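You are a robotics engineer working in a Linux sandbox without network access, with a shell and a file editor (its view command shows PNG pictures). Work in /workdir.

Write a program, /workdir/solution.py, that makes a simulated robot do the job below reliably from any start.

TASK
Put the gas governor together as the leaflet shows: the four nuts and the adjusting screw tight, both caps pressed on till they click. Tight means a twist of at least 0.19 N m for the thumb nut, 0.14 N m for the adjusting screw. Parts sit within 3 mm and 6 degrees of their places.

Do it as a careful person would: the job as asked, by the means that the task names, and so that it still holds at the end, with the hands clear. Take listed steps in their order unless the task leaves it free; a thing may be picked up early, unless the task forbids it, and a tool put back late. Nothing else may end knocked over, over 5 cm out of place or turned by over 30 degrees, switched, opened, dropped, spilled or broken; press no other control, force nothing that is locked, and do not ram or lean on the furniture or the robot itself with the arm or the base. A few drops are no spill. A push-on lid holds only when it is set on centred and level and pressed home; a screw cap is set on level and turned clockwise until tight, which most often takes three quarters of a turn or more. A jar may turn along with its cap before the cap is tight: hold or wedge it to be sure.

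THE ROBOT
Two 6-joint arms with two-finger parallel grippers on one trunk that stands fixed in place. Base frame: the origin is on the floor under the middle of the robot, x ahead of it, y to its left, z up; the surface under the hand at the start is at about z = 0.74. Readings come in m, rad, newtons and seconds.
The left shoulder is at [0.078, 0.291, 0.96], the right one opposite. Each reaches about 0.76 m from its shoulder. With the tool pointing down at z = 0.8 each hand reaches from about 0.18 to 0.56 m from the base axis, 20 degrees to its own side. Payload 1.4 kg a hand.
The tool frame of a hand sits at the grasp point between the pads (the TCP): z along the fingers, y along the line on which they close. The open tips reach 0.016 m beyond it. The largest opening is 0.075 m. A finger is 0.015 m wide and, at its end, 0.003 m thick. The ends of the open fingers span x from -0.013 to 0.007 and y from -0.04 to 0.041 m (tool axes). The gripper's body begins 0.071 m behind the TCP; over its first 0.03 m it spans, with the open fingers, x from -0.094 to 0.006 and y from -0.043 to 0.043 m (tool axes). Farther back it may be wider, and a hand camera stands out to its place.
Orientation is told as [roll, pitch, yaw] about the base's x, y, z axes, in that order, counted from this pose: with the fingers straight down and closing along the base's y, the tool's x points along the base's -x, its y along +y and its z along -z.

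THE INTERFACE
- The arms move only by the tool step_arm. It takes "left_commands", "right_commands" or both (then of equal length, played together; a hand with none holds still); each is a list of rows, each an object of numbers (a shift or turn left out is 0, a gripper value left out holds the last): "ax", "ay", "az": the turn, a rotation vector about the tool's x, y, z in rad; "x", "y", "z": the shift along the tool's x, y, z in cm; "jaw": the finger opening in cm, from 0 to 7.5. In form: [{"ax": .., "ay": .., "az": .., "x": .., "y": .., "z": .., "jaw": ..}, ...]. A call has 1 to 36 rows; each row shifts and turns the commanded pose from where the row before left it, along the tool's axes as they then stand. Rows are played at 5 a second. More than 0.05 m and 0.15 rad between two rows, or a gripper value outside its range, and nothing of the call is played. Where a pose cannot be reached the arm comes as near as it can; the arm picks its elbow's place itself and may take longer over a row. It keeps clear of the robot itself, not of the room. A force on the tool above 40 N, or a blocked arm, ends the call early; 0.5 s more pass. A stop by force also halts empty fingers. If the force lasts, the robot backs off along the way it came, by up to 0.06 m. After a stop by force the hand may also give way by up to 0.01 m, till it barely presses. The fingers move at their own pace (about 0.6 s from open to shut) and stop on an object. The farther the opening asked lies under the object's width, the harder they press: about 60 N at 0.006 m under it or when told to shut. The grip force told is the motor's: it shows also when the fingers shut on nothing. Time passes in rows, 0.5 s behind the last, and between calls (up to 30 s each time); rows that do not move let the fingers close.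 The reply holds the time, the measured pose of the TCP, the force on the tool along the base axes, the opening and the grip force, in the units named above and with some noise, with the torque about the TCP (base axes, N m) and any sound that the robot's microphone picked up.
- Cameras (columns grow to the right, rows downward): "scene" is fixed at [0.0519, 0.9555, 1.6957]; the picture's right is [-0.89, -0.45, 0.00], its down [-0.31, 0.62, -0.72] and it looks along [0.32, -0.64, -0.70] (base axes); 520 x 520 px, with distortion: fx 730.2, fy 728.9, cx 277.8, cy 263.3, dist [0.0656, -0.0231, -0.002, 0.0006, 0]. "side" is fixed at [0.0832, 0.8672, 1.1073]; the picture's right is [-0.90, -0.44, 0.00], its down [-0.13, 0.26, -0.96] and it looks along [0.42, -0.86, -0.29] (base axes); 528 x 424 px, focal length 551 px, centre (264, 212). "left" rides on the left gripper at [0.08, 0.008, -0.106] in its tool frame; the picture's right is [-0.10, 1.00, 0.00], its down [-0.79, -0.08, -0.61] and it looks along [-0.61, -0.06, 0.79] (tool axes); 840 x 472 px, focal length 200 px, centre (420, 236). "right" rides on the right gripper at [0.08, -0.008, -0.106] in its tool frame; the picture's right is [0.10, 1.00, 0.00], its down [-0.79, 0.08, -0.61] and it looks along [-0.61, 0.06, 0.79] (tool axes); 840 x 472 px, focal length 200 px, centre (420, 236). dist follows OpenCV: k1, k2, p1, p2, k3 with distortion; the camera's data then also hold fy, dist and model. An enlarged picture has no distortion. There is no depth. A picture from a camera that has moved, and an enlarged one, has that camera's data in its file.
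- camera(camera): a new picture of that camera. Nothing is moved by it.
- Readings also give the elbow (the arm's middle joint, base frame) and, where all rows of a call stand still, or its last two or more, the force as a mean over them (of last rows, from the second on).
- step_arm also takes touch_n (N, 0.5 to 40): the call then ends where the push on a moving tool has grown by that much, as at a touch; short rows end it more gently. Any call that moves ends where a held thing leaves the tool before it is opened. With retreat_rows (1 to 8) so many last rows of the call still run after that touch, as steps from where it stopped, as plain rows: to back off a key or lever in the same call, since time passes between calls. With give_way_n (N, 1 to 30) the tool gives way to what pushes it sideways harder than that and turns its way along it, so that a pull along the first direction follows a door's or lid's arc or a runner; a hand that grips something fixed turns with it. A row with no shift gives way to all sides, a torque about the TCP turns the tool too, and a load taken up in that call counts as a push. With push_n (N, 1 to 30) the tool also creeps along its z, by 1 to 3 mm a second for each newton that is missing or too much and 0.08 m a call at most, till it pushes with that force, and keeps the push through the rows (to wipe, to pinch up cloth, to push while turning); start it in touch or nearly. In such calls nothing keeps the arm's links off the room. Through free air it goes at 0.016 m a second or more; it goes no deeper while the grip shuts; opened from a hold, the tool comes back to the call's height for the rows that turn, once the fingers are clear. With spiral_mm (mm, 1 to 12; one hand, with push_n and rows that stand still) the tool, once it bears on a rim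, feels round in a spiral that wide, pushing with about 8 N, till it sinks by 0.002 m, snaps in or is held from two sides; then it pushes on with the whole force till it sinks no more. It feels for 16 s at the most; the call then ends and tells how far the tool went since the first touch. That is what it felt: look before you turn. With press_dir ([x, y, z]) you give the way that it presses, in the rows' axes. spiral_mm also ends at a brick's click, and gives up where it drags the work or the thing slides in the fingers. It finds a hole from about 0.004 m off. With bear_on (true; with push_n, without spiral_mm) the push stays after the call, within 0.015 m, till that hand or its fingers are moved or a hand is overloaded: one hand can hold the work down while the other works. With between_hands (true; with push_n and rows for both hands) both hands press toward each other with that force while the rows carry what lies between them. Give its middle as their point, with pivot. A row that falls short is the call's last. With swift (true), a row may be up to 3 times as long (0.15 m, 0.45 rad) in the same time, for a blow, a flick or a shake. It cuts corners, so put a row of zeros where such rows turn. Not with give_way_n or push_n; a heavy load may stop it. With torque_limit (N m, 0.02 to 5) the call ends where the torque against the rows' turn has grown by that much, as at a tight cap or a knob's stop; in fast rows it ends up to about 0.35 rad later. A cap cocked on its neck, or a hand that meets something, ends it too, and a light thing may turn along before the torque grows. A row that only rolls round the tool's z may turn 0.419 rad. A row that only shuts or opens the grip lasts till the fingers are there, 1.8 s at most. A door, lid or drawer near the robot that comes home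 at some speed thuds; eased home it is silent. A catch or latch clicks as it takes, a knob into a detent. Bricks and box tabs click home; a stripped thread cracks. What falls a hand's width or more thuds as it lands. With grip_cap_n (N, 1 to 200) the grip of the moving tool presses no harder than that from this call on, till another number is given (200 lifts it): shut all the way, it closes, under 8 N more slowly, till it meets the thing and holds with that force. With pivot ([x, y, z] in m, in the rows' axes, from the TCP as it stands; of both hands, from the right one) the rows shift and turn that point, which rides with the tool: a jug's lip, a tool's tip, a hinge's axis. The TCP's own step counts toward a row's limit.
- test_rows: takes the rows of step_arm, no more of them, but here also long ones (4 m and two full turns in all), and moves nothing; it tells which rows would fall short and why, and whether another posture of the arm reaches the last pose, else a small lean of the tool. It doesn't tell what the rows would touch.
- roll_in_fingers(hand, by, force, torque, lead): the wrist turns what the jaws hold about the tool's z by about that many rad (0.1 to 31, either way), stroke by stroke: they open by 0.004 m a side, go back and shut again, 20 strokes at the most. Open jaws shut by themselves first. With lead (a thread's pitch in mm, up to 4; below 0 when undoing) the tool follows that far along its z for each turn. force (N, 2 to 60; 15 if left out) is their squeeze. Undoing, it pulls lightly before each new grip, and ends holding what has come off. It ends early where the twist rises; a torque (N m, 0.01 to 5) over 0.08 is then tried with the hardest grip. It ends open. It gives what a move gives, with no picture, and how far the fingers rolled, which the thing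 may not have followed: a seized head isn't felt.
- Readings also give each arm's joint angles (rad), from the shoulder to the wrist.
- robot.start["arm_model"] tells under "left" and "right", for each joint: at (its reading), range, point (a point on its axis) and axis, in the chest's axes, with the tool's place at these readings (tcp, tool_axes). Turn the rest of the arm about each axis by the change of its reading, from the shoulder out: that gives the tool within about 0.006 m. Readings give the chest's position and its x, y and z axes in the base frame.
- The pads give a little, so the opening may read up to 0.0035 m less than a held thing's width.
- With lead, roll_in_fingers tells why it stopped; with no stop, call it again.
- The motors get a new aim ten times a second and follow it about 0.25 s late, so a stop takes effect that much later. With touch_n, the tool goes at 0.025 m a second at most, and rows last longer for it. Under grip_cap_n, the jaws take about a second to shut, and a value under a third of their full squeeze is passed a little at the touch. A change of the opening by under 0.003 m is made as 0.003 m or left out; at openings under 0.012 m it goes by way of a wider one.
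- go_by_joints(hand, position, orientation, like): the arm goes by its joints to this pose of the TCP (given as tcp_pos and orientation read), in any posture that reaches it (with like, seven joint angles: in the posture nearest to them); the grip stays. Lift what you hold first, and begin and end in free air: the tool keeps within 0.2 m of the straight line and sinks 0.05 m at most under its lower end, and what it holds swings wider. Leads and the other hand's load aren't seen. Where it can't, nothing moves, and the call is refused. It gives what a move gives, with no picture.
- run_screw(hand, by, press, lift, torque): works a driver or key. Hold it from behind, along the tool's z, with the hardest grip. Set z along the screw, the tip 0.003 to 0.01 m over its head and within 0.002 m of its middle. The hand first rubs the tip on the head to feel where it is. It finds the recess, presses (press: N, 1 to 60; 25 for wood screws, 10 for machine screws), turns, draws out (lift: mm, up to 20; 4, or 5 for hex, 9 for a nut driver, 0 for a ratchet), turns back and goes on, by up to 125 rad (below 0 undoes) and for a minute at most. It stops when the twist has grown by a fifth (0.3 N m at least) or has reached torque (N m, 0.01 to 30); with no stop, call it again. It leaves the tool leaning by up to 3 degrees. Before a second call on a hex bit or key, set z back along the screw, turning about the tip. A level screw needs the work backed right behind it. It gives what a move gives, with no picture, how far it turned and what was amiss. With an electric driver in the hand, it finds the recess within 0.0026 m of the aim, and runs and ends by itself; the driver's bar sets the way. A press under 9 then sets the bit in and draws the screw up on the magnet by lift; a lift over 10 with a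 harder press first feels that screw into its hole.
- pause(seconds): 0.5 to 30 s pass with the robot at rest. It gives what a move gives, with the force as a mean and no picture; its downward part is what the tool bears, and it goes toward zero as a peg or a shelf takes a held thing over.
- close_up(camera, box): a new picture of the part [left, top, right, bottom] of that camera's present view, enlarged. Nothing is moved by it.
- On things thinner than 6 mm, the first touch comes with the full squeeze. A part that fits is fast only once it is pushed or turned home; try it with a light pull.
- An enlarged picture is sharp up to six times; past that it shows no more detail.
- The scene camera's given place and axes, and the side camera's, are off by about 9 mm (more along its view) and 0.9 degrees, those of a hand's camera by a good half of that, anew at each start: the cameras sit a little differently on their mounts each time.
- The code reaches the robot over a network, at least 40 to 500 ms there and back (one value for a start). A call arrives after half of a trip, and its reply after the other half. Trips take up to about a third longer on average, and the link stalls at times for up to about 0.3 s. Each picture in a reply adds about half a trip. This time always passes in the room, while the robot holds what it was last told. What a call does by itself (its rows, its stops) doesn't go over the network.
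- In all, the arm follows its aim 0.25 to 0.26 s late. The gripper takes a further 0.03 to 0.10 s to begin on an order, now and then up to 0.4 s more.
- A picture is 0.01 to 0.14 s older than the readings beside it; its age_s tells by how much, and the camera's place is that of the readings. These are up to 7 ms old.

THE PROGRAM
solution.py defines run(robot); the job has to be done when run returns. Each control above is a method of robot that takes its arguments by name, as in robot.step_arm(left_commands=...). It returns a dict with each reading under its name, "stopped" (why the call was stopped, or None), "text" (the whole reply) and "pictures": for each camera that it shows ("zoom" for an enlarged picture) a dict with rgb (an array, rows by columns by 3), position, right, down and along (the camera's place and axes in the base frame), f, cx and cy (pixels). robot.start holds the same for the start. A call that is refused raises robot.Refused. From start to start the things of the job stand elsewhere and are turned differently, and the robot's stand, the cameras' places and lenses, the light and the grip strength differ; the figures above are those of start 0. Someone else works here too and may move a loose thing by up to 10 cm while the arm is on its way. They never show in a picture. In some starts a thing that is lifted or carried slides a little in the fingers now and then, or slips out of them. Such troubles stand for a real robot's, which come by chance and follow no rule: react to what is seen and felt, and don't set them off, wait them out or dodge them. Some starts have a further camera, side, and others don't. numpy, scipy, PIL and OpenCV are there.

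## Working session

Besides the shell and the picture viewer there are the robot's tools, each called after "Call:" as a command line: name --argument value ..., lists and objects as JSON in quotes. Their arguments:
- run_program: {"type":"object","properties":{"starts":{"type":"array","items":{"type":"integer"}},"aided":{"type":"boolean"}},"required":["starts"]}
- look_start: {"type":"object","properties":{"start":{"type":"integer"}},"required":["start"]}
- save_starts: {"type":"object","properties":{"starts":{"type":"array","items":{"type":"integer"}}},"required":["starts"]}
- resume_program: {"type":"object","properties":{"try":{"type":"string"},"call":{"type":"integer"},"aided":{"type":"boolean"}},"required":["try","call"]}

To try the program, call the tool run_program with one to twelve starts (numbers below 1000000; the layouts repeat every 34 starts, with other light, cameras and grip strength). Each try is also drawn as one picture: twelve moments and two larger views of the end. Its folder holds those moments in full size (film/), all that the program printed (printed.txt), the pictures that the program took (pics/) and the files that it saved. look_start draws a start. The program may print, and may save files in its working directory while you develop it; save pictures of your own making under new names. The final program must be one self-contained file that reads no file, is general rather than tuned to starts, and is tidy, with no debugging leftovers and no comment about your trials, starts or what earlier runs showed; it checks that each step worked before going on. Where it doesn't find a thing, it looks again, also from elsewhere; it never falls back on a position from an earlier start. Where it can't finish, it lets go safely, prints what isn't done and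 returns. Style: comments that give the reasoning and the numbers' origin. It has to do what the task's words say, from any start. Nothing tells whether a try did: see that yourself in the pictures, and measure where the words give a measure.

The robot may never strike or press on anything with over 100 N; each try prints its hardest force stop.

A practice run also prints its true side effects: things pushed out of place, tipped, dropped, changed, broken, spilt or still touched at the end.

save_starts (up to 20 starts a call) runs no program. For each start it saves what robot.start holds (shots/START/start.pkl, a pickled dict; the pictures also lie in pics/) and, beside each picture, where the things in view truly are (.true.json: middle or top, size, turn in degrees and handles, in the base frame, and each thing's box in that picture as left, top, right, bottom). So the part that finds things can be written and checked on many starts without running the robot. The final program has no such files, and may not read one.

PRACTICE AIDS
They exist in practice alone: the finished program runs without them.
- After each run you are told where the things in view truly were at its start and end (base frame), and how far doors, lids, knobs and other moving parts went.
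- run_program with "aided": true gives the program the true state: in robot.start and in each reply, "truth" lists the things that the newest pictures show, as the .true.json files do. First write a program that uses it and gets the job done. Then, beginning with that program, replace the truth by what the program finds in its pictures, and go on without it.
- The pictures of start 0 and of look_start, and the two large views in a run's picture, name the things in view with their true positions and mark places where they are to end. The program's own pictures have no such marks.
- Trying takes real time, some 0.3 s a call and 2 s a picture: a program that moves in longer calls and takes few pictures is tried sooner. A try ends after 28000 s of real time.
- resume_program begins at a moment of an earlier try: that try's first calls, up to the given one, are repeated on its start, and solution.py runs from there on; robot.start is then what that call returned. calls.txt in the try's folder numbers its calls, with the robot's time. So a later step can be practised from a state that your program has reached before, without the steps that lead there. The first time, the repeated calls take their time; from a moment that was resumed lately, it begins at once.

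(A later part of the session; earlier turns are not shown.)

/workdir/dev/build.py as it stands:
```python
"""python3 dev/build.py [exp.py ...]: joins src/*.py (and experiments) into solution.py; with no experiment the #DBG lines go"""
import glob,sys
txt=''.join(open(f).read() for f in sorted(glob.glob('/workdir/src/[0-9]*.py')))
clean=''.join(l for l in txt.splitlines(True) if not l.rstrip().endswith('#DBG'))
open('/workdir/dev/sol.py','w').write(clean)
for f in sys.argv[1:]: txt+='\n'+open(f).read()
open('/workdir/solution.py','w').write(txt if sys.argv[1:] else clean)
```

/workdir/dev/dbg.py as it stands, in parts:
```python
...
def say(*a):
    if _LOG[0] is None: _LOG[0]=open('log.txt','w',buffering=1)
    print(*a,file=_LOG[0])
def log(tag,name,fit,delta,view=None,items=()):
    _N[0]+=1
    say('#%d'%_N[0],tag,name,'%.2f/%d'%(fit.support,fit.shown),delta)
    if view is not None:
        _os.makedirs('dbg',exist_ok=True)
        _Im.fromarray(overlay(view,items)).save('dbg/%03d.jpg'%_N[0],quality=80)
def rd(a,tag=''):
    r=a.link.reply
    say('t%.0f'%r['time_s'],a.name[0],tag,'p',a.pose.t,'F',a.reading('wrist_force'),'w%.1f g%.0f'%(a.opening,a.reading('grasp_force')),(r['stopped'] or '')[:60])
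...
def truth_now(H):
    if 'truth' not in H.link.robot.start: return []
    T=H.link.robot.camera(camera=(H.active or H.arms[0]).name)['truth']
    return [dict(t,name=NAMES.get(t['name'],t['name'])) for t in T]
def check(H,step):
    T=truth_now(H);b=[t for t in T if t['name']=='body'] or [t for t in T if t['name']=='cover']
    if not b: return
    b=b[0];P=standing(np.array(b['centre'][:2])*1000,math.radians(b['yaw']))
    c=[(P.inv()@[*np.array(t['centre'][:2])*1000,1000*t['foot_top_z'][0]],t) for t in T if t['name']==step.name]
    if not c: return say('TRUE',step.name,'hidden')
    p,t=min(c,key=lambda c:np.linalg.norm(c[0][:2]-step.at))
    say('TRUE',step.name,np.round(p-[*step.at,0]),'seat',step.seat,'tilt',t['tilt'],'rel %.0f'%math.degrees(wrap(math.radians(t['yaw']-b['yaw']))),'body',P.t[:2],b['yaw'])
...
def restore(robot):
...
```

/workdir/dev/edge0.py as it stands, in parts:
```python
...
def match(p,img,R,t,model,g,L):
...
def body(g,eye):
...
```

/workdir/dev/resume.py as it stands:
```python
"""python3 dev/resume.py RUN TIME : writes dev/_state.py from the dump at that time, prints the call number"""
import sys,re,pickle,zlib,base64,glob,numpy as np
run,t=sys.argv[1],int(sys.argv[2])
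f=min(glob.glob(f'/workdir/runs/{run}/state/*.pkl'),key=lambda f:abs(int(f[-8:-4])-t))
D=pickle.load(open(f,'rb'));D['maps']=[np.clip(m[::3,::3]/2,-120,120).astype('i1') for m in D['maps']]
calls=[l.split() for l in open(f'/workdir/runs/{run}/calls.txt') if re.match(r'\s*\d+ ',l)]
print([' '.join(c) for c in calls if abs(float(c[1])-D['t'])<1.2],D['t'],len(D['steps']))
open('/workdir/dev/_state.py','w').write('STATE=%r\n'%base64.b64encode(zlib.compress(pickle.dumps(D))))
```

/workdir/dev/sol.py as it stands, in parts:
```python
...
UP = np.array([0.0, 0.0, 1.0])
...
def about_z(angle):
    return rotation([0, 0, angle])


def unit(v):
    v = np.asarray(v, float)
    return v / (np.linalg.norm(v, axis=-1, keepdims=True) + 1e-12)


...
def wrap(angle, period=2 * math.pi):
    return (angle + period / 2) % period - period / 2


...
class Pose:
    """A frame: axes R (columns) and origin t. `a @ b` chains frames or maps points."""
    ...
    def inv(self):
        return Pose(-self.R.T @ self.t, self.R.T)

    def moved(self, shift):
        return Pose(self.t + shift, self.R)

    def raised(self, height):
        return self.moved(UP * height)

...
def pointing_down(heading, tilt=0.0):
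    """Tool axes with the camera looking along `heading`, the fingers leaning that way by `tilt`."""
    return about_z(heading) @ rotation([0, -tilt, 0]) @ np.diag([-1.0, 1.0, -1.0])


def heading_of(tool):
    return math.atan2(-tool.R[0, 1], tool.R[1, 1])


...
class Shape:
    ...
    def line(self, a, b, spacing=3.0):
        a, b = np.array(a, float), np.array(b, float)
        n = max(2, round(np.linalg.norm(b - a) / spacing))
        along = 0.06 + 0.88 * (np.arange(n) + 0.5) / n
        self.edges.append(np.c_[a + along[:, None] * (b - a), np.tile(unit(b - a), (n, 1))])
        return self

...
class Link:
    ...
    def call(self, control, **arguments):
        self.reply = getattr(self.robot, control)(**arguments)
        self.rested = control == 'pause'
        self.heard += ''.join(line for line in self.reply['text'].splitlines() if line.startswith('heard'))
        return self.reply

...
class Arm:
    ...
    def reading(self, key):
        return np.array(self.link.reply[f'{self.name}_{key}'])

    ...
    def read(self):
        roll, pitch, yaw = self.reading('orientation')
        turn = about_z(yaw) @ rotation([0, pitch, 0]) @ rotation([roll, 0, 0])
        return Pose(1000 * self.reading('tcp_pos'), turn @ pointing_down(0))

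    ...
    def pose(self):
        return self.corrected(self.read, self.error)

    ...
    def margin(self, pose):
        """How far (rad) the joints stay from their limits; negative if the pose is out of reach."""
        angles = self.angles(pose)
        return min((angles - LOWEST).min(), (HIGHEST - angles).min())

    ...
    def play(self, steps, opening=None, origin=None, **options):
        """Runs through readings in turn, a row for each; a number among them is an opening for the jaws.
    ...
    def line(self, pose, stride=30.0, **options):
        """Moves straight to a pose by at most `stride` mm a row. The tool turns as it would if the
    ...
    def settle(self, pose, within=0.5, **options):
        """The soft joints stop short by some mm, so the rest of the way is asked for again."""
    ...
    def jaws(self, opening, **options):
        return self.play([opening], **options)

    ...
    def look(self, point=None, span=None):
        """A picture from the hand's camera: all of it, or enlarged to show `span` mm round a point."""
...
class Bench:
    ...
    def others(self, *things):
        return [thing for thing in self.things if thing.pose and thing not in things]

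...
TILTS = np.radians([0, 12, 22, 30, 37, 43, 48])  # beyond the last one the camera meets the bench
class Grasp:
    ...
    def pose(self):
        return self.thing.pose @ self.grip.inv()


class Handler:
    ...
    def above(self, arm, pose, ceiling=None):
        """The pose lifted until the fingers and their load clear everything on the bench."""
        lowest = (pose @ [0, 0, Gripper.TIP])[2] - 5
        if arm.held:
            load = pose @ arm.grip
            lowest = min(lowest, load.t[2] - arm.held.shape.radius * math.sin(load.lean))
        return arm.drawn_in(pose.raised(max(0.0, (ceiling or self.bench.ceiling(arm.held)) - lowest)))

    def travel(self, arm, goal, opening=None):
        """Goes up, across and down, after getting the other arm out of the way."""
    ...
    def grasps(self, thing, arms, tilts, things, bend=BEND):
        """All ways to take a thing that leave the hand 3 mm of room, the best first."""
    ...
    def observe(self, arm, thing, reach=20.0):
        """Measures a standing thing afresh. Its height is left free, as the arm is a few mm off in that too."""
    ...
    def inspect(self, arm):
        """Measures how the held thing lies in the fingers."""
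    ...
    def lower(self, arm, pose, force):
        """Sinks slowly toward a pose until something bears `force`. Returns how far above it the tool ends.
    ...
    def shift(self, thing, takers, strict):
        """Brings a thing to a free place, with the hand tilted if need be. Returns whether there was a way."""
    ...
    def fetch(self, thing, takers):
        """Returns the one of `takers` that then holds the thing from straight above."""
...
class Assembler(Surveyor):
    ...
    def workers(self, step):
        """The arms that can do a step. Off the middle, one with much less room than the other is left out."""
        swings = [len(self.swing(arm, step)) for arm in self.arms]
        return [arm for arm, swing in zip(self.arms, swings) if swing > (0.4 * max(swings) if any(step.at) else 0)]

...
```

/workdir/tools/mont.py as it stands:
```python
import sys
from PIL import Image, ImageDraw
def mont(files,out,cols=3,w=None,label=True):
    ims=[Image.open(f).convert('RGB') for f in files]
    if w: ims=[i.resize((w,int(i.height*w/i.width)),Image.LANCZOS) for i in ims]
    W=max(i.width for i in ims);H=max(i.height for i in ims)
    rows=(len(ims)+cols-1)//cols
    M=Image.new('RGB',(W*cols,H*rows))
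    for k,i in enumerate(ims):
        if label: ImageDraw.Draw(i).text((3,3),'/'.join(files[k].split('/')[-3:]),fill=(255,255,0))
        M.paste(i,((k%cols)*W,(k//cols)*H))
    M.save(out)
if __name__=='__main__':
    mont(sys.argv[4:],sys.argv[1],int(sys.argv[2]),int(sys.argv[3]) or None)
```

View /workdir/view/a.png

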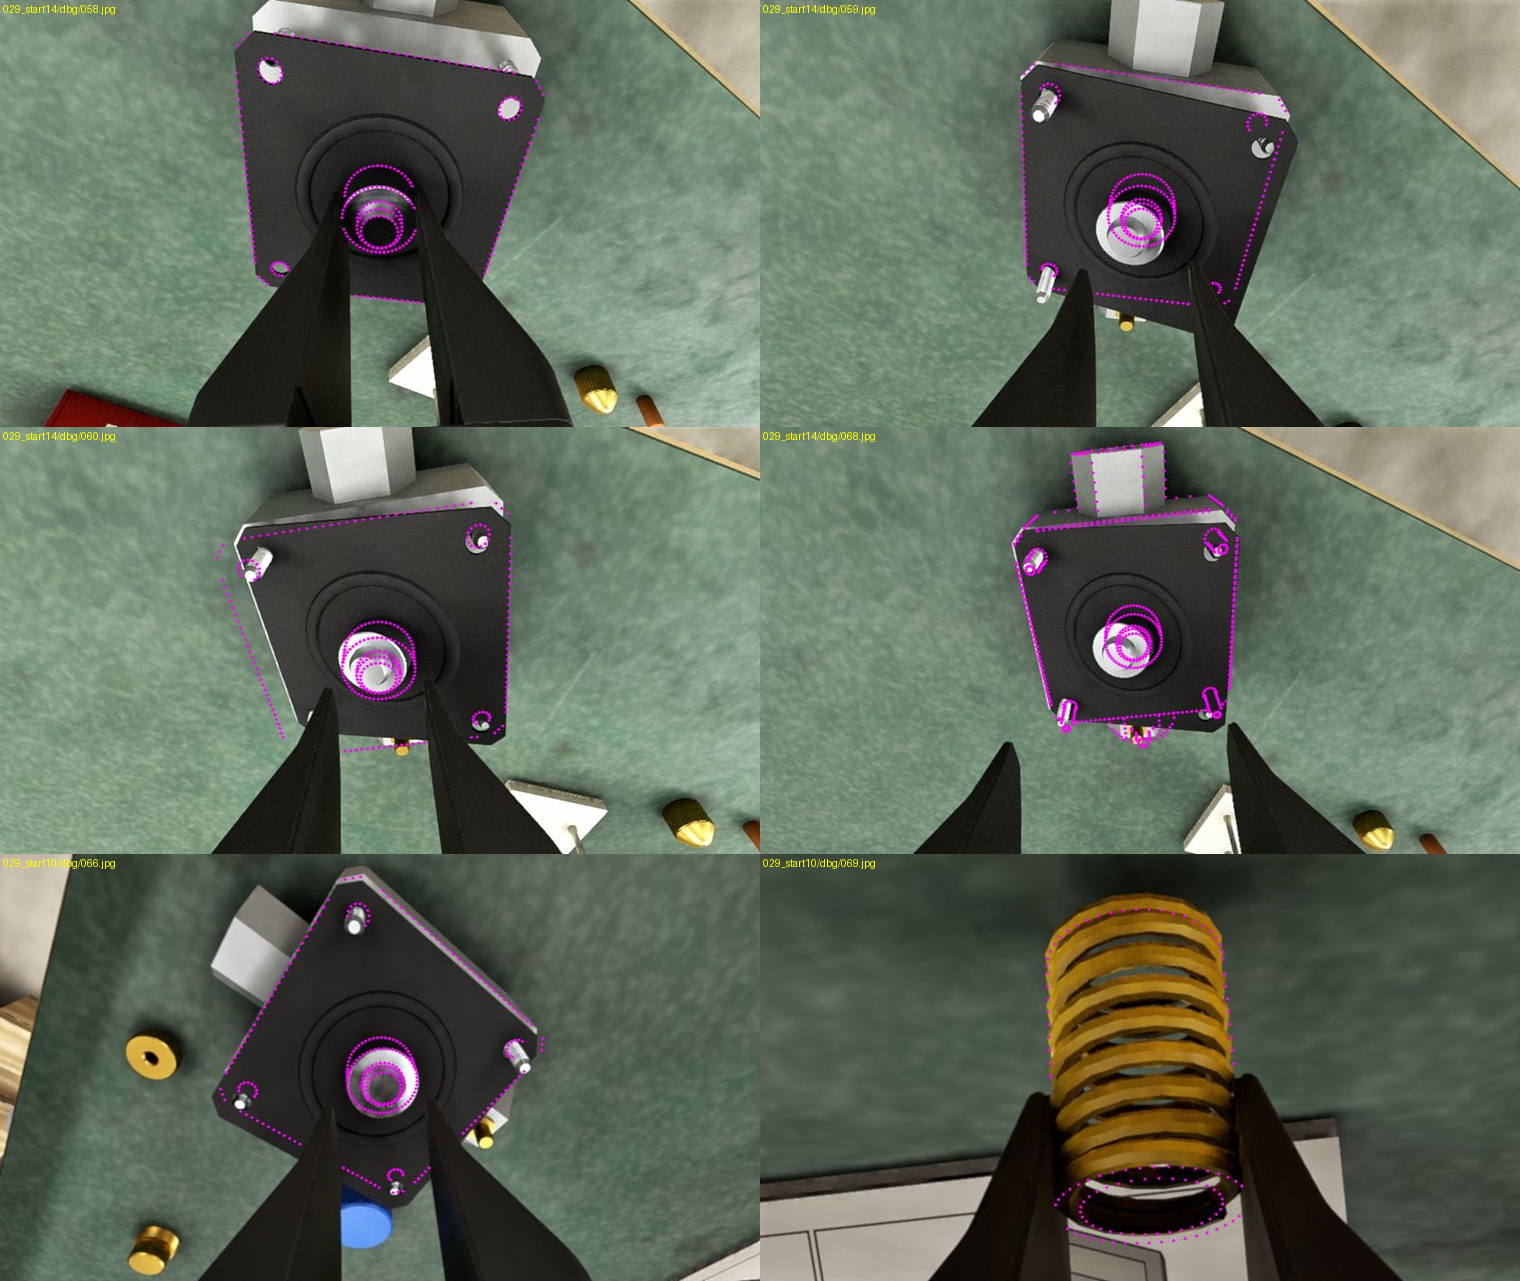

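```bash
cd /workdir && for s in 3 7 10; do echo == $s; grep -E "^#[0-9]+ height" runs/029_start$s/log.txt | cut -d' ' -f3- | cut -c1-100; done; python3 - <<'E'
import re,glob,collections
d=collections.defaultdict(list)
for f in glob.glob('/workdir/runs/029_*/log.txt'):
    for l in open(f):
        m=re.match(r'#\d+ (observe|inspect|examine) (.*?) (\d\.\d\d)/',l)
        if m: d[m[1],m[2]].append(float(m[3]))
for k in sorted(d):
    if k[0]!='examine': v=sorted(d[k]);print(k,len(v),v[:5],v[len(v)//2])
E
```

```text
== 3
filter ring 0.79/130 [ 0.23 -0.08 11.78 12.00  0.34]
valve spindle 0.66/118 [ 0.46 -0.27 14.50 12.00  0.18]
diaphragm 0.50/314 [ 0.86 -0.48 49.40 46.00  0.96]
diaphragm 0.51/315 [ 0.47 -0.35 50.17 46.00  1.47]
spring 0.64/135 [ 0.86  0.45 60.09 60.00  1.18]
spring button 0.22/128 [ 0.35 -0.86 93.57 93.00  2.42]
cover 0.22/381 [-1.01 -0.58 48.42 48.00  0.93]
thumb nut 0.73/155 [38.83 39.64 60.60 54.00  0.09]
thumb nut 0.16/155 [39.01 39.35 55.80 54.00  1.06]
thumb nut 0.56/155 [-38.14 -39.78  60.77  54.00   1.30]
thumb nut 0.61/153 [-38.62 -39.37  53.55  54.00   2.10]
== 7
filter ring 0.80/128 [ 0.40  0.54 11.75 12.00  0.05]
valve spindle 0.47/109 [-0.36  1.21 12.48 12.00  0.08]
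diaphragm 0.31/313 [ 0.18 -0.25 60.26 46.00  2.26]
diaphragm 0.26/312 [-0.33  0.62 46.43 46.00  0.17]
spring 0.58/135 [ 0.13  0.96 60.76 60.00  0.41]
spring button 0.63/133 [-0.84  0.50 92.58 93.00  0.49]
cover 0.72/371 [-0.69 -1.14 50.86 48.00  0.18]
thumb nut 0.73/155 [39.56 38.86 59.52 54.00  0.20]
thumb nut 0.14/155 [39.14 38.63 55.96 54.00  0.79]
thumb nut 0.76/155 [-38.62 -39.17  59.90  54.00   0.29]
thumb nut 0.50/148 [-39.58 -38.49  52.50  54.00   2.25]
thumb nut 0.74/155 [-39.66  38.98  60.10  54.00   0.38]
thumb nut 0.09/152 [-39.24  39.01  52.93  54.00   1.36]
thumb nut 0.72/155 [ 38.97 -38.98  60.24  54.00   0.22]
thumb nut 0.09/155 [ 38.99 -38.66  57.96  54.00   0.21]
adjusting screw 0.71/149 [  0.59  -0.97 112.05 108.00   0.43]
adjusting screw 0.75/145 [  0.71   0.48 108.10 108.00   0.74]
test point cap 0.80/84 [64.34 -0.32 42.35 43.00  0.31]
dust cap 0.72/159 [  0.69  -0.43 108.96 111.00   0.13]
== 10
filter ring 0.72/129 [ 0.17 -0.04 11.25 12.00  0.26]
valve spindle 0.29/108 [-0.22 -0.48 11.07 12.00  0.30]
diaphragm 0.28/311 [-0.75 -0.38 52.11 46.00  4.12]
diaphragm 0.35/317 [-0.03 -0.50 55.80 46.00  4.37]
spring 0.62/135 [ 0.48  0.31 60.72 60.00  0.38]
spring button 0.12/131 [-0.43 -0.18 93.00 93.00  1.01]
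cover 0.79/389 [-0.22  0.80 51.38 48.00  0.86]
thumb nut 0.70/156 [39.05 39.71 59.51 54.00  0.73]
thumb nut 0.62/152 [39.61 39.91 54.18 54.00  1.47]
thumb nut 0.11/155 [39.04 38.91 63.32 54.00  0.77]
('inspect', 'adjusting screw') 6 [0.76, 0.77, 0.77, 0.79, 0.8] 0.79
('inspect', 'body') 14 [0.12, 0.16, 0.31, 0.36, 0.57] 0.77
('inspect', 'cover') 15 [0.7, 0.71, 0.71, 0.72, 0.72] 0.73
('inspect', 'diaphragm') 16 [0.45, 0.5, 0.54, 0.54, 0.56] 0.58
('inspect', 'dust cap') 5 [0.72, 0.75, 0.75, 0.79, 0.81] 0.75
('inspect', 'filter ring') 14 [0.7, 0.71, 0.71, 0.71, 0.72] 0.74
('inspect', 'spring') 14 [0.4, 0.43, 0.52, 0.54, 0.55] 0.55
('inspect', 'spring button') 11 [0.59, 0.62, 0.64, 0.65, 0.66] 0.66
('inspect', 'test point cap') 3 [0.77, 0.77, 0.8] 0.77
('inspect', 'thumb nut') 45 [0.63, 0.66, 0.66, 0.68, 0.69] 0.73
('inspect', 'valve spindle') 12 [0.72, 0.73, 0.73, 0.74, 0.76] 0.77
('observe', 'adjusting screw') 5 [0.77, 0.77, 0.79, 0.79, 0.81] 0.79
('observe', 'body') 141 [0.14, 0.15, 0.16, 0.18, 0.19] 0.58
('observe', 'cover') 16 [0.07, 0.75, 0.77, 0.77, 0.78] 0.8
('observe', 'diaphragm') 14 [0.54, 0.55, 0.58, 0.59, 0.59] 0.61
('observe', 'dust cap') 5 [0.7, 0.71, 0.74, 0.78, 0.8] 0.74
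('observe', 'filter ring') 12 [0.05, 0.73, 0.78, 0.79, 0.81] 0.83
('observe', 'spring') 12 [0.51, 0.52, 0.52, 0.58, 0.6] 0.61
('observe', 'spring button') 9 [0.67, 0.68, 0.69, 0.69, 0.72] 0.72
('observe', 'test point cap') 2 [0.71, 0.73] 0.73
('observe', 'thumb nut') 49 [0.05, 0.67, 0.68, 0.69, 0.69] 0.74
('observe', 'valve spindle') 8 [0.71, 0.73, 0.76, 0.77, 0.79] 0.79
```

```bash
cd /workdir && cat > dev/e11.py <<'E'
def run(robot):
    H=restore(robot);step=H.steps[0];body=H.bench.body
    part=[t for t in H.bench.things if t.name=='diaphragm'][0]
    arm=H.fetch(part,H.workers(step))
    swing=H.swing(arm,step);heading=swing[len(swing)//2]
    def tool(height,d=(0,0)):
        yaw=heading-heading_of(arm.grip.inv());yaw+=wrap(body.pose.yaw-yaw,math.pi/2)
        return Pose(body.pose@[*d,height],about_z(yaw))@arm.grip.inv()
    aside=max((110*side*tool(0).R[:,1] for side in (1,-1)),key=lambda shift:min(arm.margin(tool(78).moved(shift)),0.1)+shift[0]/5000)
    try:
      for h,d in TRIALS:
        H.travel(arm,H.above(arm,tool(78).moved(aside)));H.inspect(arm);H.observe(arm,body)
        H.travel(arm,tool(80));H.inspect(arm)
        arm.settle(tool(h,d),0.4)
        say('grip dir',round(math.degrees(wrap(heading_of(arm.pose)-body.pose.yaw,math.pi/2))),(body.pose.inv()@arm.pose@arm.grip).t);check(H,step)
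        at=arm.pose;grip=arm.grip
        arm.jaws(33);arm.link.call('pause',seconds=.5)
        say('RELEASED',h,d);check(H,step)
        T=[t for t in truth_now(H) if t['name']=='diaphragm'][0]
        zc=1000*T['foot_top_z'][0]-740+49*math.sin(math.radians(T['tilt']))
        arm.jaws(38);arm.settle(tool(zc+1),0.7,stride=5)
        arm.jaws(0,grip_cap_n=3);rd(arm,'shut')
        arm.line(tool(80),stride=3);rd(arm,'lifted');check(H,step)
        arm.grip=Pose(grip.t+[0,0,1],grip.R)
    except Trouble as e: say('T',e)
TRIALS=[(73,(0,0)),(73,(1,0)),(73,(0,1)),(73,(-1,0)),(73,(0,-1)),(76,(1,0)),(76,(0,-1))]
E
python3 dev/resume.py 029_start14 360 && python3 dev/build.py dev/_state.py dev/dbg.py dev/e11.py
```

```text
['276 359.1 s step_arm', '277 360.2 s pause', '278 360.4 s close_up', '279 360.9 s camera'] 360.2 11
```

Call:
resume_program --try "029_start14" --call 277 --aided true

```text
start 14: the program ran to its end; ended at 418 s after 46 calls; force stops 0; side effects: gv diaphragm is still touched; picture: runs/030_start14/film.png
truly, at the start (base frame, m): governor body middle [0.602, 0.126, 0.775], turned -39.0 degrees; filter ring middle [0.383, 0.338, 0.756], turned -31.0 degrees; valve spindle middle [0.499, 0.297, 0.762], turned 8.0 degrees; diaphragm middle [0.42, -0.057, 0.75], turned 17.0 degrees; spring middle [0.438, 0.185, 0.759], turned -165.0 degrees; spring button middle [0.532, -0.018, 0.747], turned -67.0 degrees; governor cover middle [0.575, -0.167, 0.775], turned -67.0 degrees; thumb nut middle [0.718, -0.31, 0.746], turned 104.0 degrees; thumb nut middle [0.442, 0.038, 0.746], turned 16.0 degrees; thumb nut middle [0.443, -0.292, 0.746], turned 98.0 degrees; thumb nut middle [0.661, -0.057, 0.746], turned 104.0 degrees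; adjusting screw middle [0.382, -0.248, 0.752], turned -111.0 degrees; dust cap middle [0.555, -0.333, 0.753], turned -40.0 degrees; test point cap middle [0.341, 0.098, 0.749], turned 78.0 degrees; swirl disc middle [0.545, 0.62, 0.791], turned -90.0 degrees; swirl disc rest middle [0.545, 0.62, 0.745], turned -90.0 degrees
truly, at the end (base frame, m): governor body middle [0.397, 0.458, 0.775], turned 25.0 degrees; filter ring middle [0.396, 0.458, 0.768], turned 10.0 degrees; valve spindle middle [0.395, 0.458, 0.774], turned 61.0 degrees; diaphragm middle [0.469, 0.369, 0.831], turned -156.0 degrees; spring middle [0.438, 0.185, 0.759], turned -165.0 degrees; spring button middle [0.532, -0.018, 0.747], turned -67.0 degrees; governor cover middle [0.575, -0.167, 0.775], turned -67.0 degrees; thumb nut middle [0.718, -0.31, 0.746], turned 104.0 degrees; thumb nut middle [0.442, 0.038, 0.746], turned 16.0 degrees; thumb nut middle [0.443, -0.292, 0.746], turned 98.0 degrees; thumb nut middle [0.661, -0.057, 0.746], turned 104.0 degrees; adjusting screw middle [0.382, -0.248, 0.752], turned -111.0 degrees; dust cap middle [0.555, -0.333, 0.753], turned -40.0 degrees; test point cap middle [0.341, 0.098, 0.749], turned 78.0 degrees; swirl disc middle [0.545, 0.62, 0.791], turned -90.0 degrees; swirl disc rest middle [0.545, 0.62, 0.745], turned -90.0 degrees
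```

```bash
cd /workdir && cut -c1-170 runs/030_start14/log.txt
```

```text
#1 observe diaphragm 0.69/320 [-3.84 -3.36 -0.06]
#2 observe diaphragm 0.67/319 [-0.77 -0.89  0.08]
t378 l shut p [417.03 -61.44 759.68] F [-0.40 -0.30  1.20] w23.0 g14 
#3 inspect diaphragm 0.42/286 [ 2.34  0.20 -1.61 -0.14  0.27  0.34]
#4 inspect diaphragm 0.47/286 [-0.28 -0.02  0.05  0.26  0.28  0.25]
#5 observe body 0.57/649 [ 1.00 -1.95  0.34]
#6 inspect diaphragm 0.48/288 [ 0.13  0.08 -0.05 -0.06 -0.21 -0.15]
grip dir 13 [-0.83 -0.50 72.55]
TRUE diaphragm [ 0.00 -1.00 70.00] seat 46 tilt 0 rel -180 body [397.00 458.00] 25.0
RELEASED 73 (0, 0)
TRUE diaphragm [ 1.00 -4.00 46.00] seat 46 tilt 15 rel -180 body [397.00 458.00] 25.0
t411 l shut p [396.72 459.26 819.67] F [-0.30  0.70 21.30] w32.1 g5 
t413 l lifted p [400.34 457.26 827.08] F [-0.90 -1.60  0.10] w22.2 g5 
TRUE diaphragm [ 1.00 -5.00 46.00] seat 46 tilt 15 rel -180 body [397.00 458.00] 25.0
#7 inspect diaphragm 0.39/293 [ 1.92 -2.43  7.84 -2.11  0.59  2.30]
T the diaphragm has shifted in the fingers
```

```bash
cd /workdir && python3 tools/mont.py view/a.png 2 840 runs/030_start14/dbg/002.jpg runs/030_start14/dbg/004.jpg runs/030_start14/dbg/006.jpg runs/030_start14/dbg/007.jpg; grep -h "shut.*g[0-9] " runs/029*/log.txt | cut -c1-100
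```

```text
t380 l shut p [452.90 331.22 759.41] F [ 0.20  0.70 -0.20] w26.2 g1 
t380 l shut p [417.38 -61.04 761.17] F [-2.50  3.30  0.80] w23.4 g2 
t388 l shut p [533.15 479.48 765.12] F [-0.70  0.00  0.20] w22.9 g2 
t428 l shut p [444.91 492.26 764.01] F [1.70 0.70 2.20] w26.3 g2 
t330 l shut p [558.86 261.65 761.47] F [-0.80  0.60 -0.40] w26.0 g2 
t368 l shut p [471.58 402.23 759.08] F [-2.10  0.00  0.40] w24.2 g2 
```

View /workdir/view/a.png

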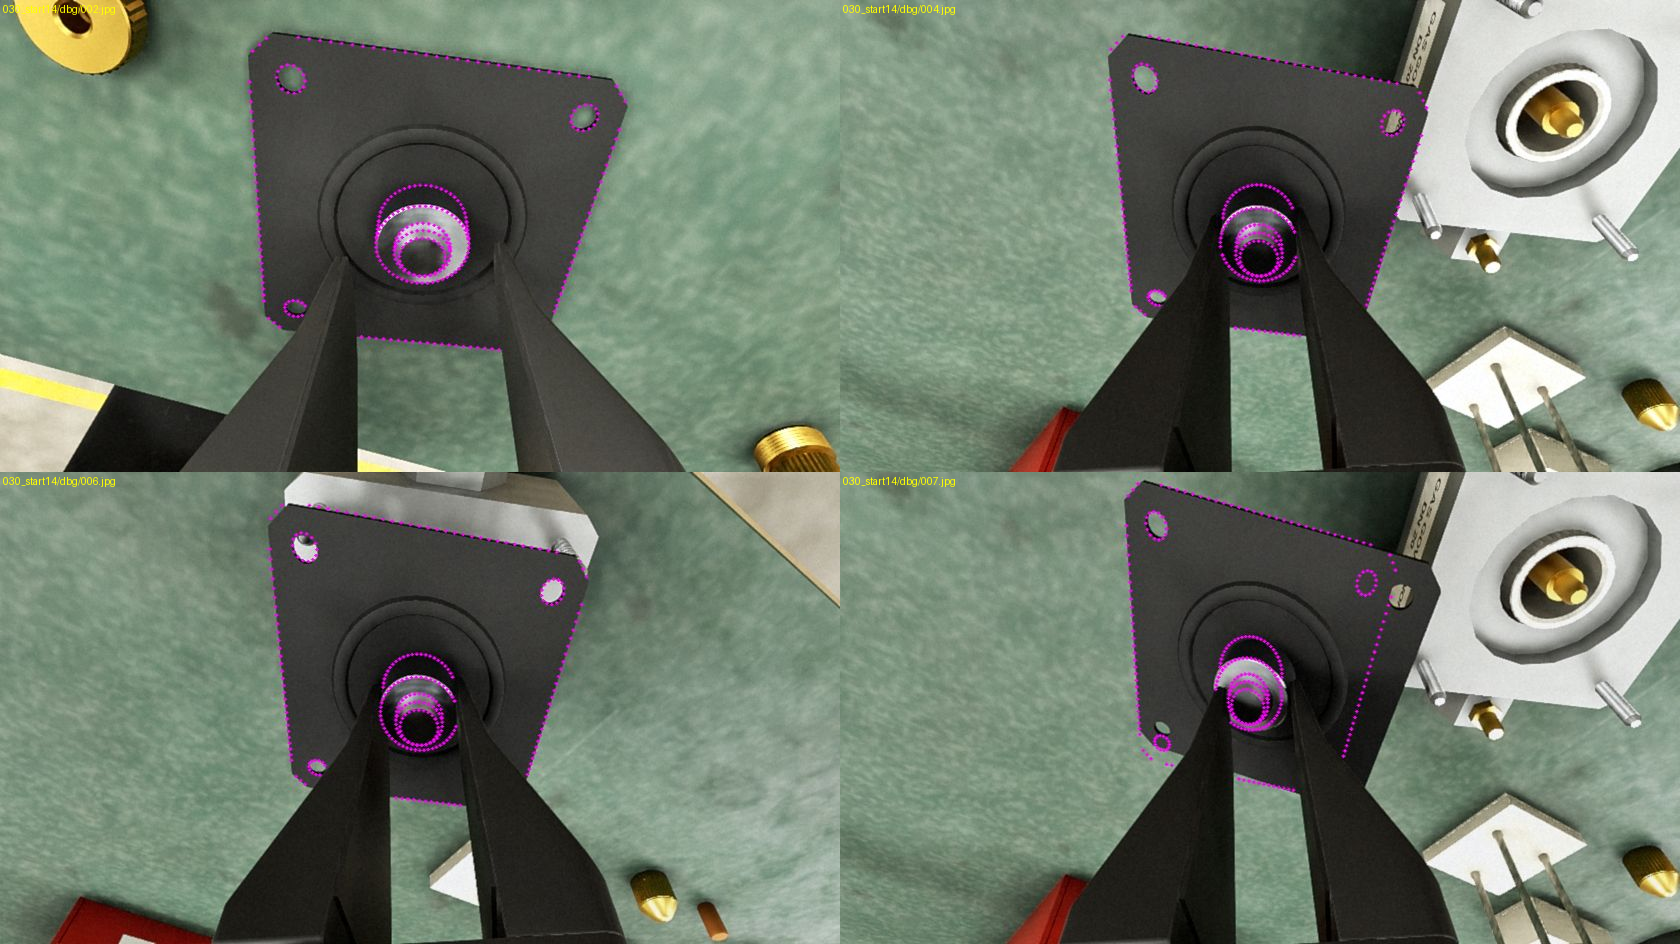

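```bash
cd /workdir && cat > dev/e12.py <<'E'
def run(robot):
    H=restore(robot);step=H.steps[0];body=H.bench.body
    thing=[t for t in H.bench.things if t.name=='diaphragm'][0]
    grasp=H.grasps(thing,H.workers(step),TILTS[:1],H.bench.others(thing))[0];arm=grasp.arm
    H.travel(arm,grasp.pose.raised(grasp.rise),grasp.opening);H.observe(arm,thing)
    arm.settle(grasp.pose.raised(grasp.rise-8),.8);H.observe(arm,thing,6)
    for ask,cap in [(26.8,200),(26.5,200),(26.2,200),(25.9,200),(25.6,200),(25,200),(26.2,5),(25.9,5),(25.6,5),(25,5),(0,1),(0,2)]:
        arm.settle(grasp.pose,.6,stride=4)
        arm.jaws(31,grip_cap_n=cap);arm.jaws(ask);w=arm.opening;g=arm.reading('grasp_force')
        arm.line(arm.pose.raised(5),stride=2);arm.link.call('pause',seconds=1)
        T=[t for t in truth_now(H) if t['name']=='diaphragm'][0]
        say(ask,cap,'w %.2f g %.1f -> %.2f %.1f'%(w,g,arm.opening,arm.reading('grasp_force')),'lift',round(arm.pose.t[2]-grasp.pose.t[2],1),T['foot_top_z'],T['tilt'],T['size'])
        arm.settle(grasp.pose,.6,stride=2);arm.jaws(36)
        H.observe(arm,thing,6)
E
python3 dev/build.py dev/_state.py dev/dbg.py dev/e12.py
```

```text
(no output)
```

Call:
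resume_program --try "029_start14" --call 277 --aided true

```text
start 14: the program ran to its end; ended at 534 s after 175 calls; force stops 0; side effects: none; picture: runs/031_start14/film.png
truly, at the start (base frame, m): governor body middle [0.602, 0.126, 0.775], turned -39.0 degrees; filter ring middle [0.383, 0.338, 0.756], turned -31.0 degrees; valve spindle middle [0.499, 0.297, 0.762], turned 8.0 degrees; diaphragm middle [0.42, -0.057, 0.75], turned 17.0 degrees; spring middle [0.438, 0.185, 0.759], turned -165.0 degrees; spring button middle [0.532, -0.018, 0.747], turned -67.0 degrees; governor cover middle [0.575, -0.167, 0.775], turned -67.0 degrees; thumb nut middle [0.718, -0.31, 0.746], turned 104.0 degrees; thumb nut middle [0.442, 0.038, 0.746], turned 16.0 degrees; thumb nut middle [0.443, -0.292, 0.746], turned 98.0 degrees; thumb nut middle [0.661, -0.057, 0.746], turned 104.0 degrees; adjusting screw middle [0.382, -0.248, 0.752], turned -111.0 degrees; dust cap middle [0.555, -0.333, 0.753], turned -40.0 degrees; test point cap middle [0.341, 0.098, 0.749], turned 78.0 degrees; swirl disc middle [0.545, 0.62, 0.791], turned -90.0 degrees; swirl disc rest middle [0.545, 0.62, 0.745], turned -90.0 degrees
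truly, at the end (base frame, m): governor body middle [0.397, 0.458, 0.775], turned 25.0 degrees; filter ring middle [0.396, 0.458, 0.768], turned 10.0 degrees; valve spindle middle [0.395, 0.458, 0.774], turned 61.0 degrees; diaphragm middle [0.42, -0.061, 0.75], turned 13.0 degrees; spring middle [0.438, 0.185, 0.759], turned -165.0 degrees; spring button middle [0.532, -0.018, 0.747], turned -67.0 degrees; governor cover middle [0.575, -0.167, 0.775], turned -67.0 degrees; thumb nut middle [0.718, -0.31, 0.746], turned 104.0 degrees; thumb nut middle [0.442, 0.038, 0.746], turned 16.0 degrees; thumb nut middle [0.443, -0.292, 0.746], turned 98.0 degrees; thumb nut middle [0.661, -0.057, 0.746], turned 104.0 degrees; adjusting screw middle [0.382, -0.248, 0.752], turned -111.0 degrees; dust cap middle [0.555, -0.333, 0.753], turned -40.0 degrees; test point cap middle [0.341, 0.098, 0.749], turned 78.0 degrees; governor leaflet middle [0.825, -0.052, 0.873], turned -90.0 degrees
```

```bash
cd /workdir && cut -c1-170 runs/031_start14/log.txt; cat runs/031_start14/printed.txt | tail
```

```text
#1 observe diaphragm 0.66/321 [-3.12 -2.88  0.37]
#2 observe diaphragm 0.67/319 [-1.55 -1.32 -0.36]
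26.8 200 w 26.80 g 0.1 -> 26.80 0.1 lift 3.3 [0.74, 0.759] 0 [0.099, 0.099, 0.02]
#3 observe diaphragm 0.58/312 [1.47 0.44 0.21]
26.5 200 w 26.80 g 0.3 -> 26.80 0.0 lift 4.0 [0.74, 0.759] 0 [0.099, 0.099, 0.02]
#4 observe diaphragm 0.57/311 [ 0.21 -0.46  0.27]
26.2 200 w 25.80 g 1.2 -> 25.80 0.6 lift 2.7 [0.742, 0.762] 0 [0.099, 0.099, 0.02]
#5 observe diaphragm 0.58/311 [ 0.46  0.60 -0.15]
25.9 200 w 26.00 g 0.9 -> 26.00 1.1 lift 3.0 [0.742, 0.762] 0 [0.099, 0.099, 0.02]
#6 observe diaphragm 0.57/311 [ 0.18  0.18 -0.08]
  STOP t430 stopped in row 1 (left hand): the held thing left the tool; the commanded pose is now the measured one
25.6 200 w 25.50 g 1.6 -> 25.30 1.1 lift 3.2 [0.742, 0.762] 0 [0.099, 0.099, 0.02]
#7 observe diaphragm 0.59/310 [ 0.12 -0.39  0.19]
  STOP t446 stopped in row 1 (left hand): the held thing left the tool; the commanded pose is now the measured one
  STOP t447 stopped in row 2 (left hand): the held thing left the tool; the commanded pose is now the measured one
25 200 w 25.60 g 1.3 -> 25.10 1.2 lift 0.6 [0.74, 0.76] 0 [0.099, 0.099, 0.02]
#8 observe diaphragm 0.58/311 [ 0.22 -0.06 -0.15]
26.2 5 w 26.00 g 0.4 -> 26.00 0.9 lift 3.8 [0.741, 0.76] 0 [0.099, 0.099, 0.02]
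#9 observe diaphragm 0.65/309 [-1.11 -0.96  0.13]
25.9 5 w 25.50 g 3.1 -> 25.30 1.4 lift 3.2 [0.743, 0.762] 0 [0.099, 0.099, 0.02]
#10 observe diaphragm 0.58/310 [-0.12 -0.15 -0.13]
  STOP t487 stopped in row 1 (left hand): the held thing left the tool; the commanded pose is now the measured one
25.6 5 w 25.80 g 3.1 -> 25.50 0.7 lift 0.2 [0.74, 0.76] 0 [0.099, 0.099, 0.02]
#11 observe diaphragm 0.56/310 [-0.21 -0.59 -0.11]
  STOP t498 stopped in row 1 (left hand): the held thing left the tool; the commanded pose is now the measured one
25 5 w 25.10 g 10.4 -> 24.90 1.4 lift 0.4 [0.74, 0.76] 0 [0.099, 0.099, 0.02]
#12 observe diaphragm 0.64/311 [-0.54 -0.45 -0.30]
0 1 w 24.10 g 16.5 -> 23.60 2.7 lift 2.5 [0.743, 0.762] 0 [0.099, 0.099, 0.02]
#13 observe diaphragm 0.59/311 [ 1.52 -0.50  0.38]
0 2 w 25.80 g 0.8 -> 24.10 1.7 lift 4.0 [0.743, 0.763] 0 [0.099, 0.099, 0.02]
#14 observe diaphragm 0.57/309 [-0.41 -0.12  0.09]
```

```bash
cd /workdir && cat > dev/e11.py <<'E'
def run(robot):
    H=restore(robot);step=H.steps[0];body=H.bench.body
    part=[t for t in H.bench.things if t.name=='diaphragm'][0]
    arm=H.fetch(part,H.workers(step))
    swing=H.swing(arm,step);heading=swing[len(swing)//2]
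    def tool(height,d=(0,0)):
        yaw=heading-heading_of(arm.grip.inv());yaw+=wrap(body.pose.yaw-yaw,math.pi/2)
        return Pose(body.pose@[*d,height],about_z(yaw))@arm.grip.inv()
    aside=max((110*side*tool(0).R[:,1] for side in (1,-1)),key=lambda shift:min(arm.margin(tool(78).moved(shift)),0.1)+shift[0]/5000)
    try:
      for d in TRIALS:
        H.travel(arm,H.above(arm,tool(78).moved(aside)));H.inspect(arm);H.observe(arm,body)
        H.travel(arm,tool(80));H.inspect(arm)
        arm.settle(tool(75,d),0.5)
        H.lower(arm,tool(67,d),3)
        say('grip dir',round(math.degrees(wrap(heading_of(arm.pose)-body.pose.yaw,math.pi/2))),(body.pose.inv()@arm.pose@arm.grip).t);check(H,step)
        at=arm.pose;grip=arm.grip
        arm.look(body.pose@[0,0,60],75)
        arm.jaws(27);arm.link.call('pause',seconds=1)
        say('RELAXED',d,arm.opening);check(H,step)
        p=arm.read.raised(1)
        arm.play([p.moved([r*math.cos(a),r*math.sin(a),0]) for a,r in zip(np.arange(18)*math.pi/4,np.linspace(.8,2.5,18))]+[p])
        say('WIGGLED');check(H,step)
        arm.jaws(36);say('OPEN');check(H,step)
        T=[t for t in truth_now(H) if t['name']=='diaphragm'][0]
        zc=1000*T['foot_top_z'][0]-740+49*math.sin(math.radians(T['tilt']))
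        if T['tilt']>3: break
        arm.settle(tool(zc),0.7,stride=5)
        arm.jaws(0,grip_cap_n=6);rd(arm,'shut')
        arm.line(tool(80),stride=3);rd(arm,'lifted');check(H,step)
    except Trouble as e: say('T',e)
TRIALS=[(0,0),(1,0),(0,1),(-1,0),(0,-1),(0,2),(2,0)]
E
python3 dev/build.py dev/_state.py dev/dbg.py dev/e11.py
```

```text
(no output)
```

Call:
resume_program --try "029_start14" --call 277 --aided true

```text
start 14: the program ran to its end; ended at 424 s after 52 calls; force stops 0; side effects: gv diaphragm is still touched; picture: runs/032_start14/film.png
truly, at the start (base frame, m): governor body middle [0.602, 0.126, 0.775], turned -39.0 degrees; filter ring middle [0.383, 0.338, 0.756], turned -31.0 degrees; valve spindle middle [0.499, 0.297, 0.762], turned 8.0 degrees; diaphragm middle [0.42, -0.057, 0.75], turned 17.0 degrees; spring middle [0.438, 0.185, 0.759], turned -165.0 degrees; spring button middle [0.532, -0.018, 0.747], turned -67.0 degrees; governor cover middle [0.575, -0.167, 0.775], turned -67.0 degrees; thumb nut middle [0.718, -0.31, 0.746], turned 104.0 degrees; thumb nut middle [0.442, 0.038, 0.746], turned 16.0 degrees; thumb nut middle [0.443, -0.292, 0.746], turned 98.0 degrees; thumb nut middle [0.661, -0.057, 0.746], turned 104.0 degrees; adjusting screw middle [0.382, -0.248, 0.752], turned -111.0 degrees; dust cap middle [0.555, -0.333, 0.753], turned -40.0 degrees; test point cap middle [0.341, 0.098, 0.749], turned 78.0 degrees; swirl disc middle [0.545, 0.62, 0.791], turned -90.0 degrees; swirl disc rest middle [0.545, 0.62, 0.745], turned -90.0 degrees
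truly, at the end (base frame, m): governor body middle [0.397, 0.458, 0.775], turned 25.0 degrees; filter ring middle [0.396, 0.458, 0.768], turned 10.0 degrees; valve spindle middle [0.397, 0.458, 0.774], turned 60.0 degrees; diaphragm middle [0.465, 0.371, 0.84], turned -155.0 degrees; spring middle [0.438, 0.185, 0.759], turned -165.0 degrees; spring button middle [0.532, -0.018, 0.747], turned -67.0 degrees; governor cover middle [0.575, -0.167, 0.775], turned -67.0 degrees; thumb nut middle [0.718, -0.31, 0.746], turned 104.0 degrees; thumb nut middle [0.442, 0.038, 0.746], turned 16.0 degrees; thumb nut middle [0.443, -0.292, 0.746], turned 98.0 degrees; thumb nut middle [0.661, -0.057, 0.746], turned 104.0 degrees; adjusting screw middle [0.382, -0.248, 0.752], turned -111.0 degrees; dust cap middle [0.555, -0.333, 0.753], turned -40.0 degrees; test point cap middle [0.341, 0.098, 0.749], turned 78.0 degrees; swirl disc middle [0.545, 0.62, 0.791], turned -90.0 degrees; swirl disc rest middle [0.545, 0.62, 0.745], turned -90.0 degrees
```

```bash
cd /workdir && cut -c1-130 runs/032_start14/log.txt; cat runs/032_start14/printed.txt | tail
```

```text
#1 observe diaphragm 0.68/319 [-3.76 -3.30  0.08]
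#2 observe diaphragm 0.65/317 [-0.37 -0.82  0.24]
t378 l shut p [417.86 -61.74 761.07] F [-1.20  0.30 -0.30] w22.2 g3 
#3 inspect diaphragm 0.52/287 [ 1.03  0.65 -1.20 -0.26  0.13  0.48]
#4 inspect diaphragm 0.54/287 [-0.11  0.08  0.16  0.32 -0.07 -0.03]
#5 observe body 0.58/644 [ 0.43 -1.61  0.02]
#6 inspect diaphragm 0.57/289 [ 0.00  0.03 -0.13  0.09  0.17  0.17]
t399 l lower p [396.85 458.07 831.57] F [ 1.10  0.00 -1.20] w22.4 g4 stopped in row 6 (left hand): the force on the tool changed 
t400 l lower p [397.16 457.76 831.18] F [ 0.70 -0.40  0.30] w22.6 g4 stopped in row 3 (left hand): the force on the tool changed 
grip dir 14 [ 0.02 -0.16 71.36]
TRUE diaphragm [ 1.00 -0.00 70.00] seat 46 tilt 0 rel 179 body [397.00 458.00] 25.0
RELAXED (0, 0) 26.599999999999998
TRUE diaphragm [ 0.00  0.00 46.00] seat 46 tilt 0 rel -180 body [397.00 458.00] 25.0
WIGGLED
TRUE diaphragm [ 0.00  0.00 46.00] seat 46 tilt 0 rel -180 body [397.00 458.00] 25.0
OPEN
TRUE diaphragm [ 0.00  0.00 46.00] seat 46 tilt 0 rel -180 body [397.00 458.00] 25.0
t417 l shut p [398.21 458.75 806.10] F [ 0.60 -0.30  0.10] w25.8 g8 
t420 l lifted p [397.04 458.89 837.64] F [ 0.30  0.10 -1.50] w25.8 g8 
TRUE diaphragm [-1.00 -0.00 76.00] seat 46 tilt 0 rel -180 body [397.00 458.00] 25.0
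#7 inspect diaphragm 0.38/294 [ 2.88  0.24 -1.97 -0.85  1.68 -0.28]
T the diaphragm has shifted in the fingers
```

```bash
cd /workdir && python3 - <<'E'
s=open('dev/e11.py').read()
s=s.replace("        arm.jaws(0,grip_cap_n=6);rd(arm,'shut')\n        arm.line(tool(80),stride=3);rd(arm,'lifted');check(H,step)",
"        seat=tool(46)@arm.grip\n        arm.jaws(0,grip_cap_n=3);rd(arm,'shut');arm.grip=arm.pose.inv()@seat\n        arm.line(tool(80),stride=3);rd(arm,'lifted');check(H,step)\n        arm.jaws(30) if 0 else None")
s=s.replace("TRIALS=[(0,0),(1,0),(0,1),(-1,0),(0,-1),(0,2),(2,0)]","TRIALS=[(0,-1.2),(0,1.2),(-1.5,0),(1.2,0),(0,-2),(2,0),(-1.5,1.5)]")
s=s.replace("def run(robot):\n","def run(robot):\n    i0=Handler.inspect\n    def insp(self,arm):\n        try: i0(self,arm)\n        except Trouble: pass\n    Handler.inspect=insp\n")
open('dev/e11.py','w').write(s)
E
python3 dev/build.py dev/_state.py dev/dbg.py dev/e11.py
```

```text
(no output)
```

Call:
resume_program --try "029_start14" --call 277 --aided true

```text
start 14: the program ran to its end; ended at 410 s after 41 calls; force stops 0; side effects: none; picture: runs/033_start14/film.png
truly, at the start (base frame, m): governor body middle [0.602, 0.126, 0.775], turned -39.0 degrees; filter ring middle [0.383, 0.338, 0.756], turned -31.0 degrees; valve spindle middle [0.499, 0.297, 0.762], turned 8.0 degrees; diaphragm middle [0.42, -0.057, 0.75], turned 17.0 degrees; spring middle [0.438, 0.185, 0.759], turned -165.0 degrees; spring button middle [0.532, -0.018, 0.747], turned -67.0 degrees; governor cover middle [0.575, -0.167, 0.775], turned -67.0 degrees; thumb nut middle [0.718, -0.31, 0.746], turned 104.0 degrees; thumb nut middle [0.442, 0.038, 0.746], turned 16.0 degrees; thumb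 nut middle [0.443, -0.292, 0.746], turned 98.0 degrees; thumb nut middle [0.661, -0.057, 0.746], turned 104.0 degrees; adjusting screw middle [0.382, -0.248, 0.752], turned -111.0 degrees; dust cap middle [0.555, -0.333, 0.753], turned -40.0 degrees; test point cap middle [0.341, 0.098, 0.749], turned 78.0 degrees; swirl disc middle [0.545, 0.62, 0.791], turned -90.0 degrees; swirl disc rest middle [0.545, 0.62, 0.745], turned -90.0 degrees
truly, at the end (base frame, m): governor body middle [0.397, 0.458, 0.775], turned 25.0 degrees; filter ring middle [0.396, 0.458, 0.768], turned 10.0 degrees; diaphragm middle [0.399, 0.455, 0.808], turned -155.0 degrees; spring middle [0.438, 0.185, 0.759], turned -165.0 degrees; spring button middle [0.532, -0.018, 0.747], turned -67.0 degrees; governor cover middle [0.575, -0.167, 0.775], turned -67.0 degrees; thumb nut middle [0.718, -0.31, 0.746], turned 104.0 degrees; thumb nut middle [0.442, 0.038, 0.746], turned 16.0 degrees; thumb nut middle [0.443, -0.292, 0.746], turned 98.0 degrees; thumb nut middle [0.661, -0.057, 0.746], turned 104.0 degrees; adjusting screw middle [0.382, -0.248, 0.752], turned -111.0 degrees; dust cap middle [0.555, -0.333, 0.753], turned -40.0 degrees; test point cap middle [0.341, 0.098, 0.749], turned 78.0 degrees; swirl disc middle [0.545, 0.62, 0.791], turned -90.0 degrees; swirl disc rest middle [0.545, 0.62, 0.745], turned -90.0 degrees; ignition electrode middle [0.593, 0.72, 0.795], turned 0.0 degrees
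```

```bash
cd /workdir && grep -v lower runs/033_start14/log.txt | cut -c1-75; cat runs/033_start14/printed.txt | tail
```

```text
#1 observe diaphragm 0.68/319 [-3.76 -3.30  0.08]
#2 observe diaphragm 0.65/320 [-0.37 -0.79  0.27]
t380 l shut p [417.87 -62.35 762.64] F [ 2.20 -1.00  0.90] w23.6 g15 
#3 inspect diaphragm 0.45/289 [ 2.13  1.54 -3.04 -0.03  0.84  0.57]
#4 inspect diaphragm 0.48/291 [-0.16 -0.13  0.32 -0.00 -0.05  0.39]
#5 observe body 0.57/645 [ 0.76 -1.57  0.40]
#6 inspect diaphragm 0.44/290 [ 0.12 -0.06  0.29  0.08 -0.53 -0.06]
grip dir 14 [-0.15 -1.60 71.36]
TRUE diaphragm [ 0.00 -1.00 70.00] seat 46 tilt 0 rel -180 body [397.00 458
RELAXED (0, -1.2) 27.400000000000002
TRUE diaphragm [ 1.00 -4.00 46.00] seat 46 tilt 15 rel -180 body [397.00 45
WIGGLED
TRUE diaphragm [ 1.00 -4.00 46.00] seat 46 tilt 15 rel -180 body [397.00 45
OPEN
TRUE diaphragm [ 1.00 -4.00 46.00] seat 46 tilt 15 rel -180 body [397.00 45
```

```bash
cd /workdir && python3 - <<'E'
s=open('dev/e11.py').read()
a=s.index("        arm.settle(tool(75,d),0.5)");b=s.index("        T=[t for t in truth_now")
s=s[:a]+'''        x=unit(tool(0).R[:,0]*[1,1,0]);y=unit(tool(0).R[:,1]*[1,1,0]);off=-4.5*x+d[0]*x+d[1]*y
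        arm.settle(tool(75).moved(off),0.5)
        H.lower(arm,tool(67).moved(off),3)
        say('grip dir',round(math.degrees(wrap(heading_of(arm.pose)-body.pose.yaw,math.pi/2))),(body.pose.inv()@arm.pose@arm.grip).t);check(H,step)
        at=arm.pose;hub=at@arm.grip
        arm.jaws(35);arm.link.call('pause',seconds=.5)
        say('RELAXED',d,arm.opening);check(H,step)
        p=Pose(hub.t+(9+16)*UP-23*x,pointing_down(heading_of(at)))
        arm.line(at.raised(4),stride=4);arm.settle(p,.7,stride=8);arm.jaws(0,grip_cap_n=10)
        check(H,step)
        arm.line(p.moved(10*x),stride=1)
        say('PUSHED');check(H,step)
        arm.line(arm.pose.raised(10),opening=36)
'''+s[b:]
s=s.replace("TRIALS=[(0,-1.2),(0,1.2),(-1.5,0),(1.2,0),(0,-2),(2,0),(-1.5,1.5)]","TRIALS=[(0,-1.2),(0,1.2),(1.2,0),(0,0),(0,-2),(0,2),(-1.5,0)]")
open('dev/e11.py','w').write(s)
E
python3 dev/build.py dev/_state.py dev/dbg.py dev/e11.py
```

```text
(no output)
```

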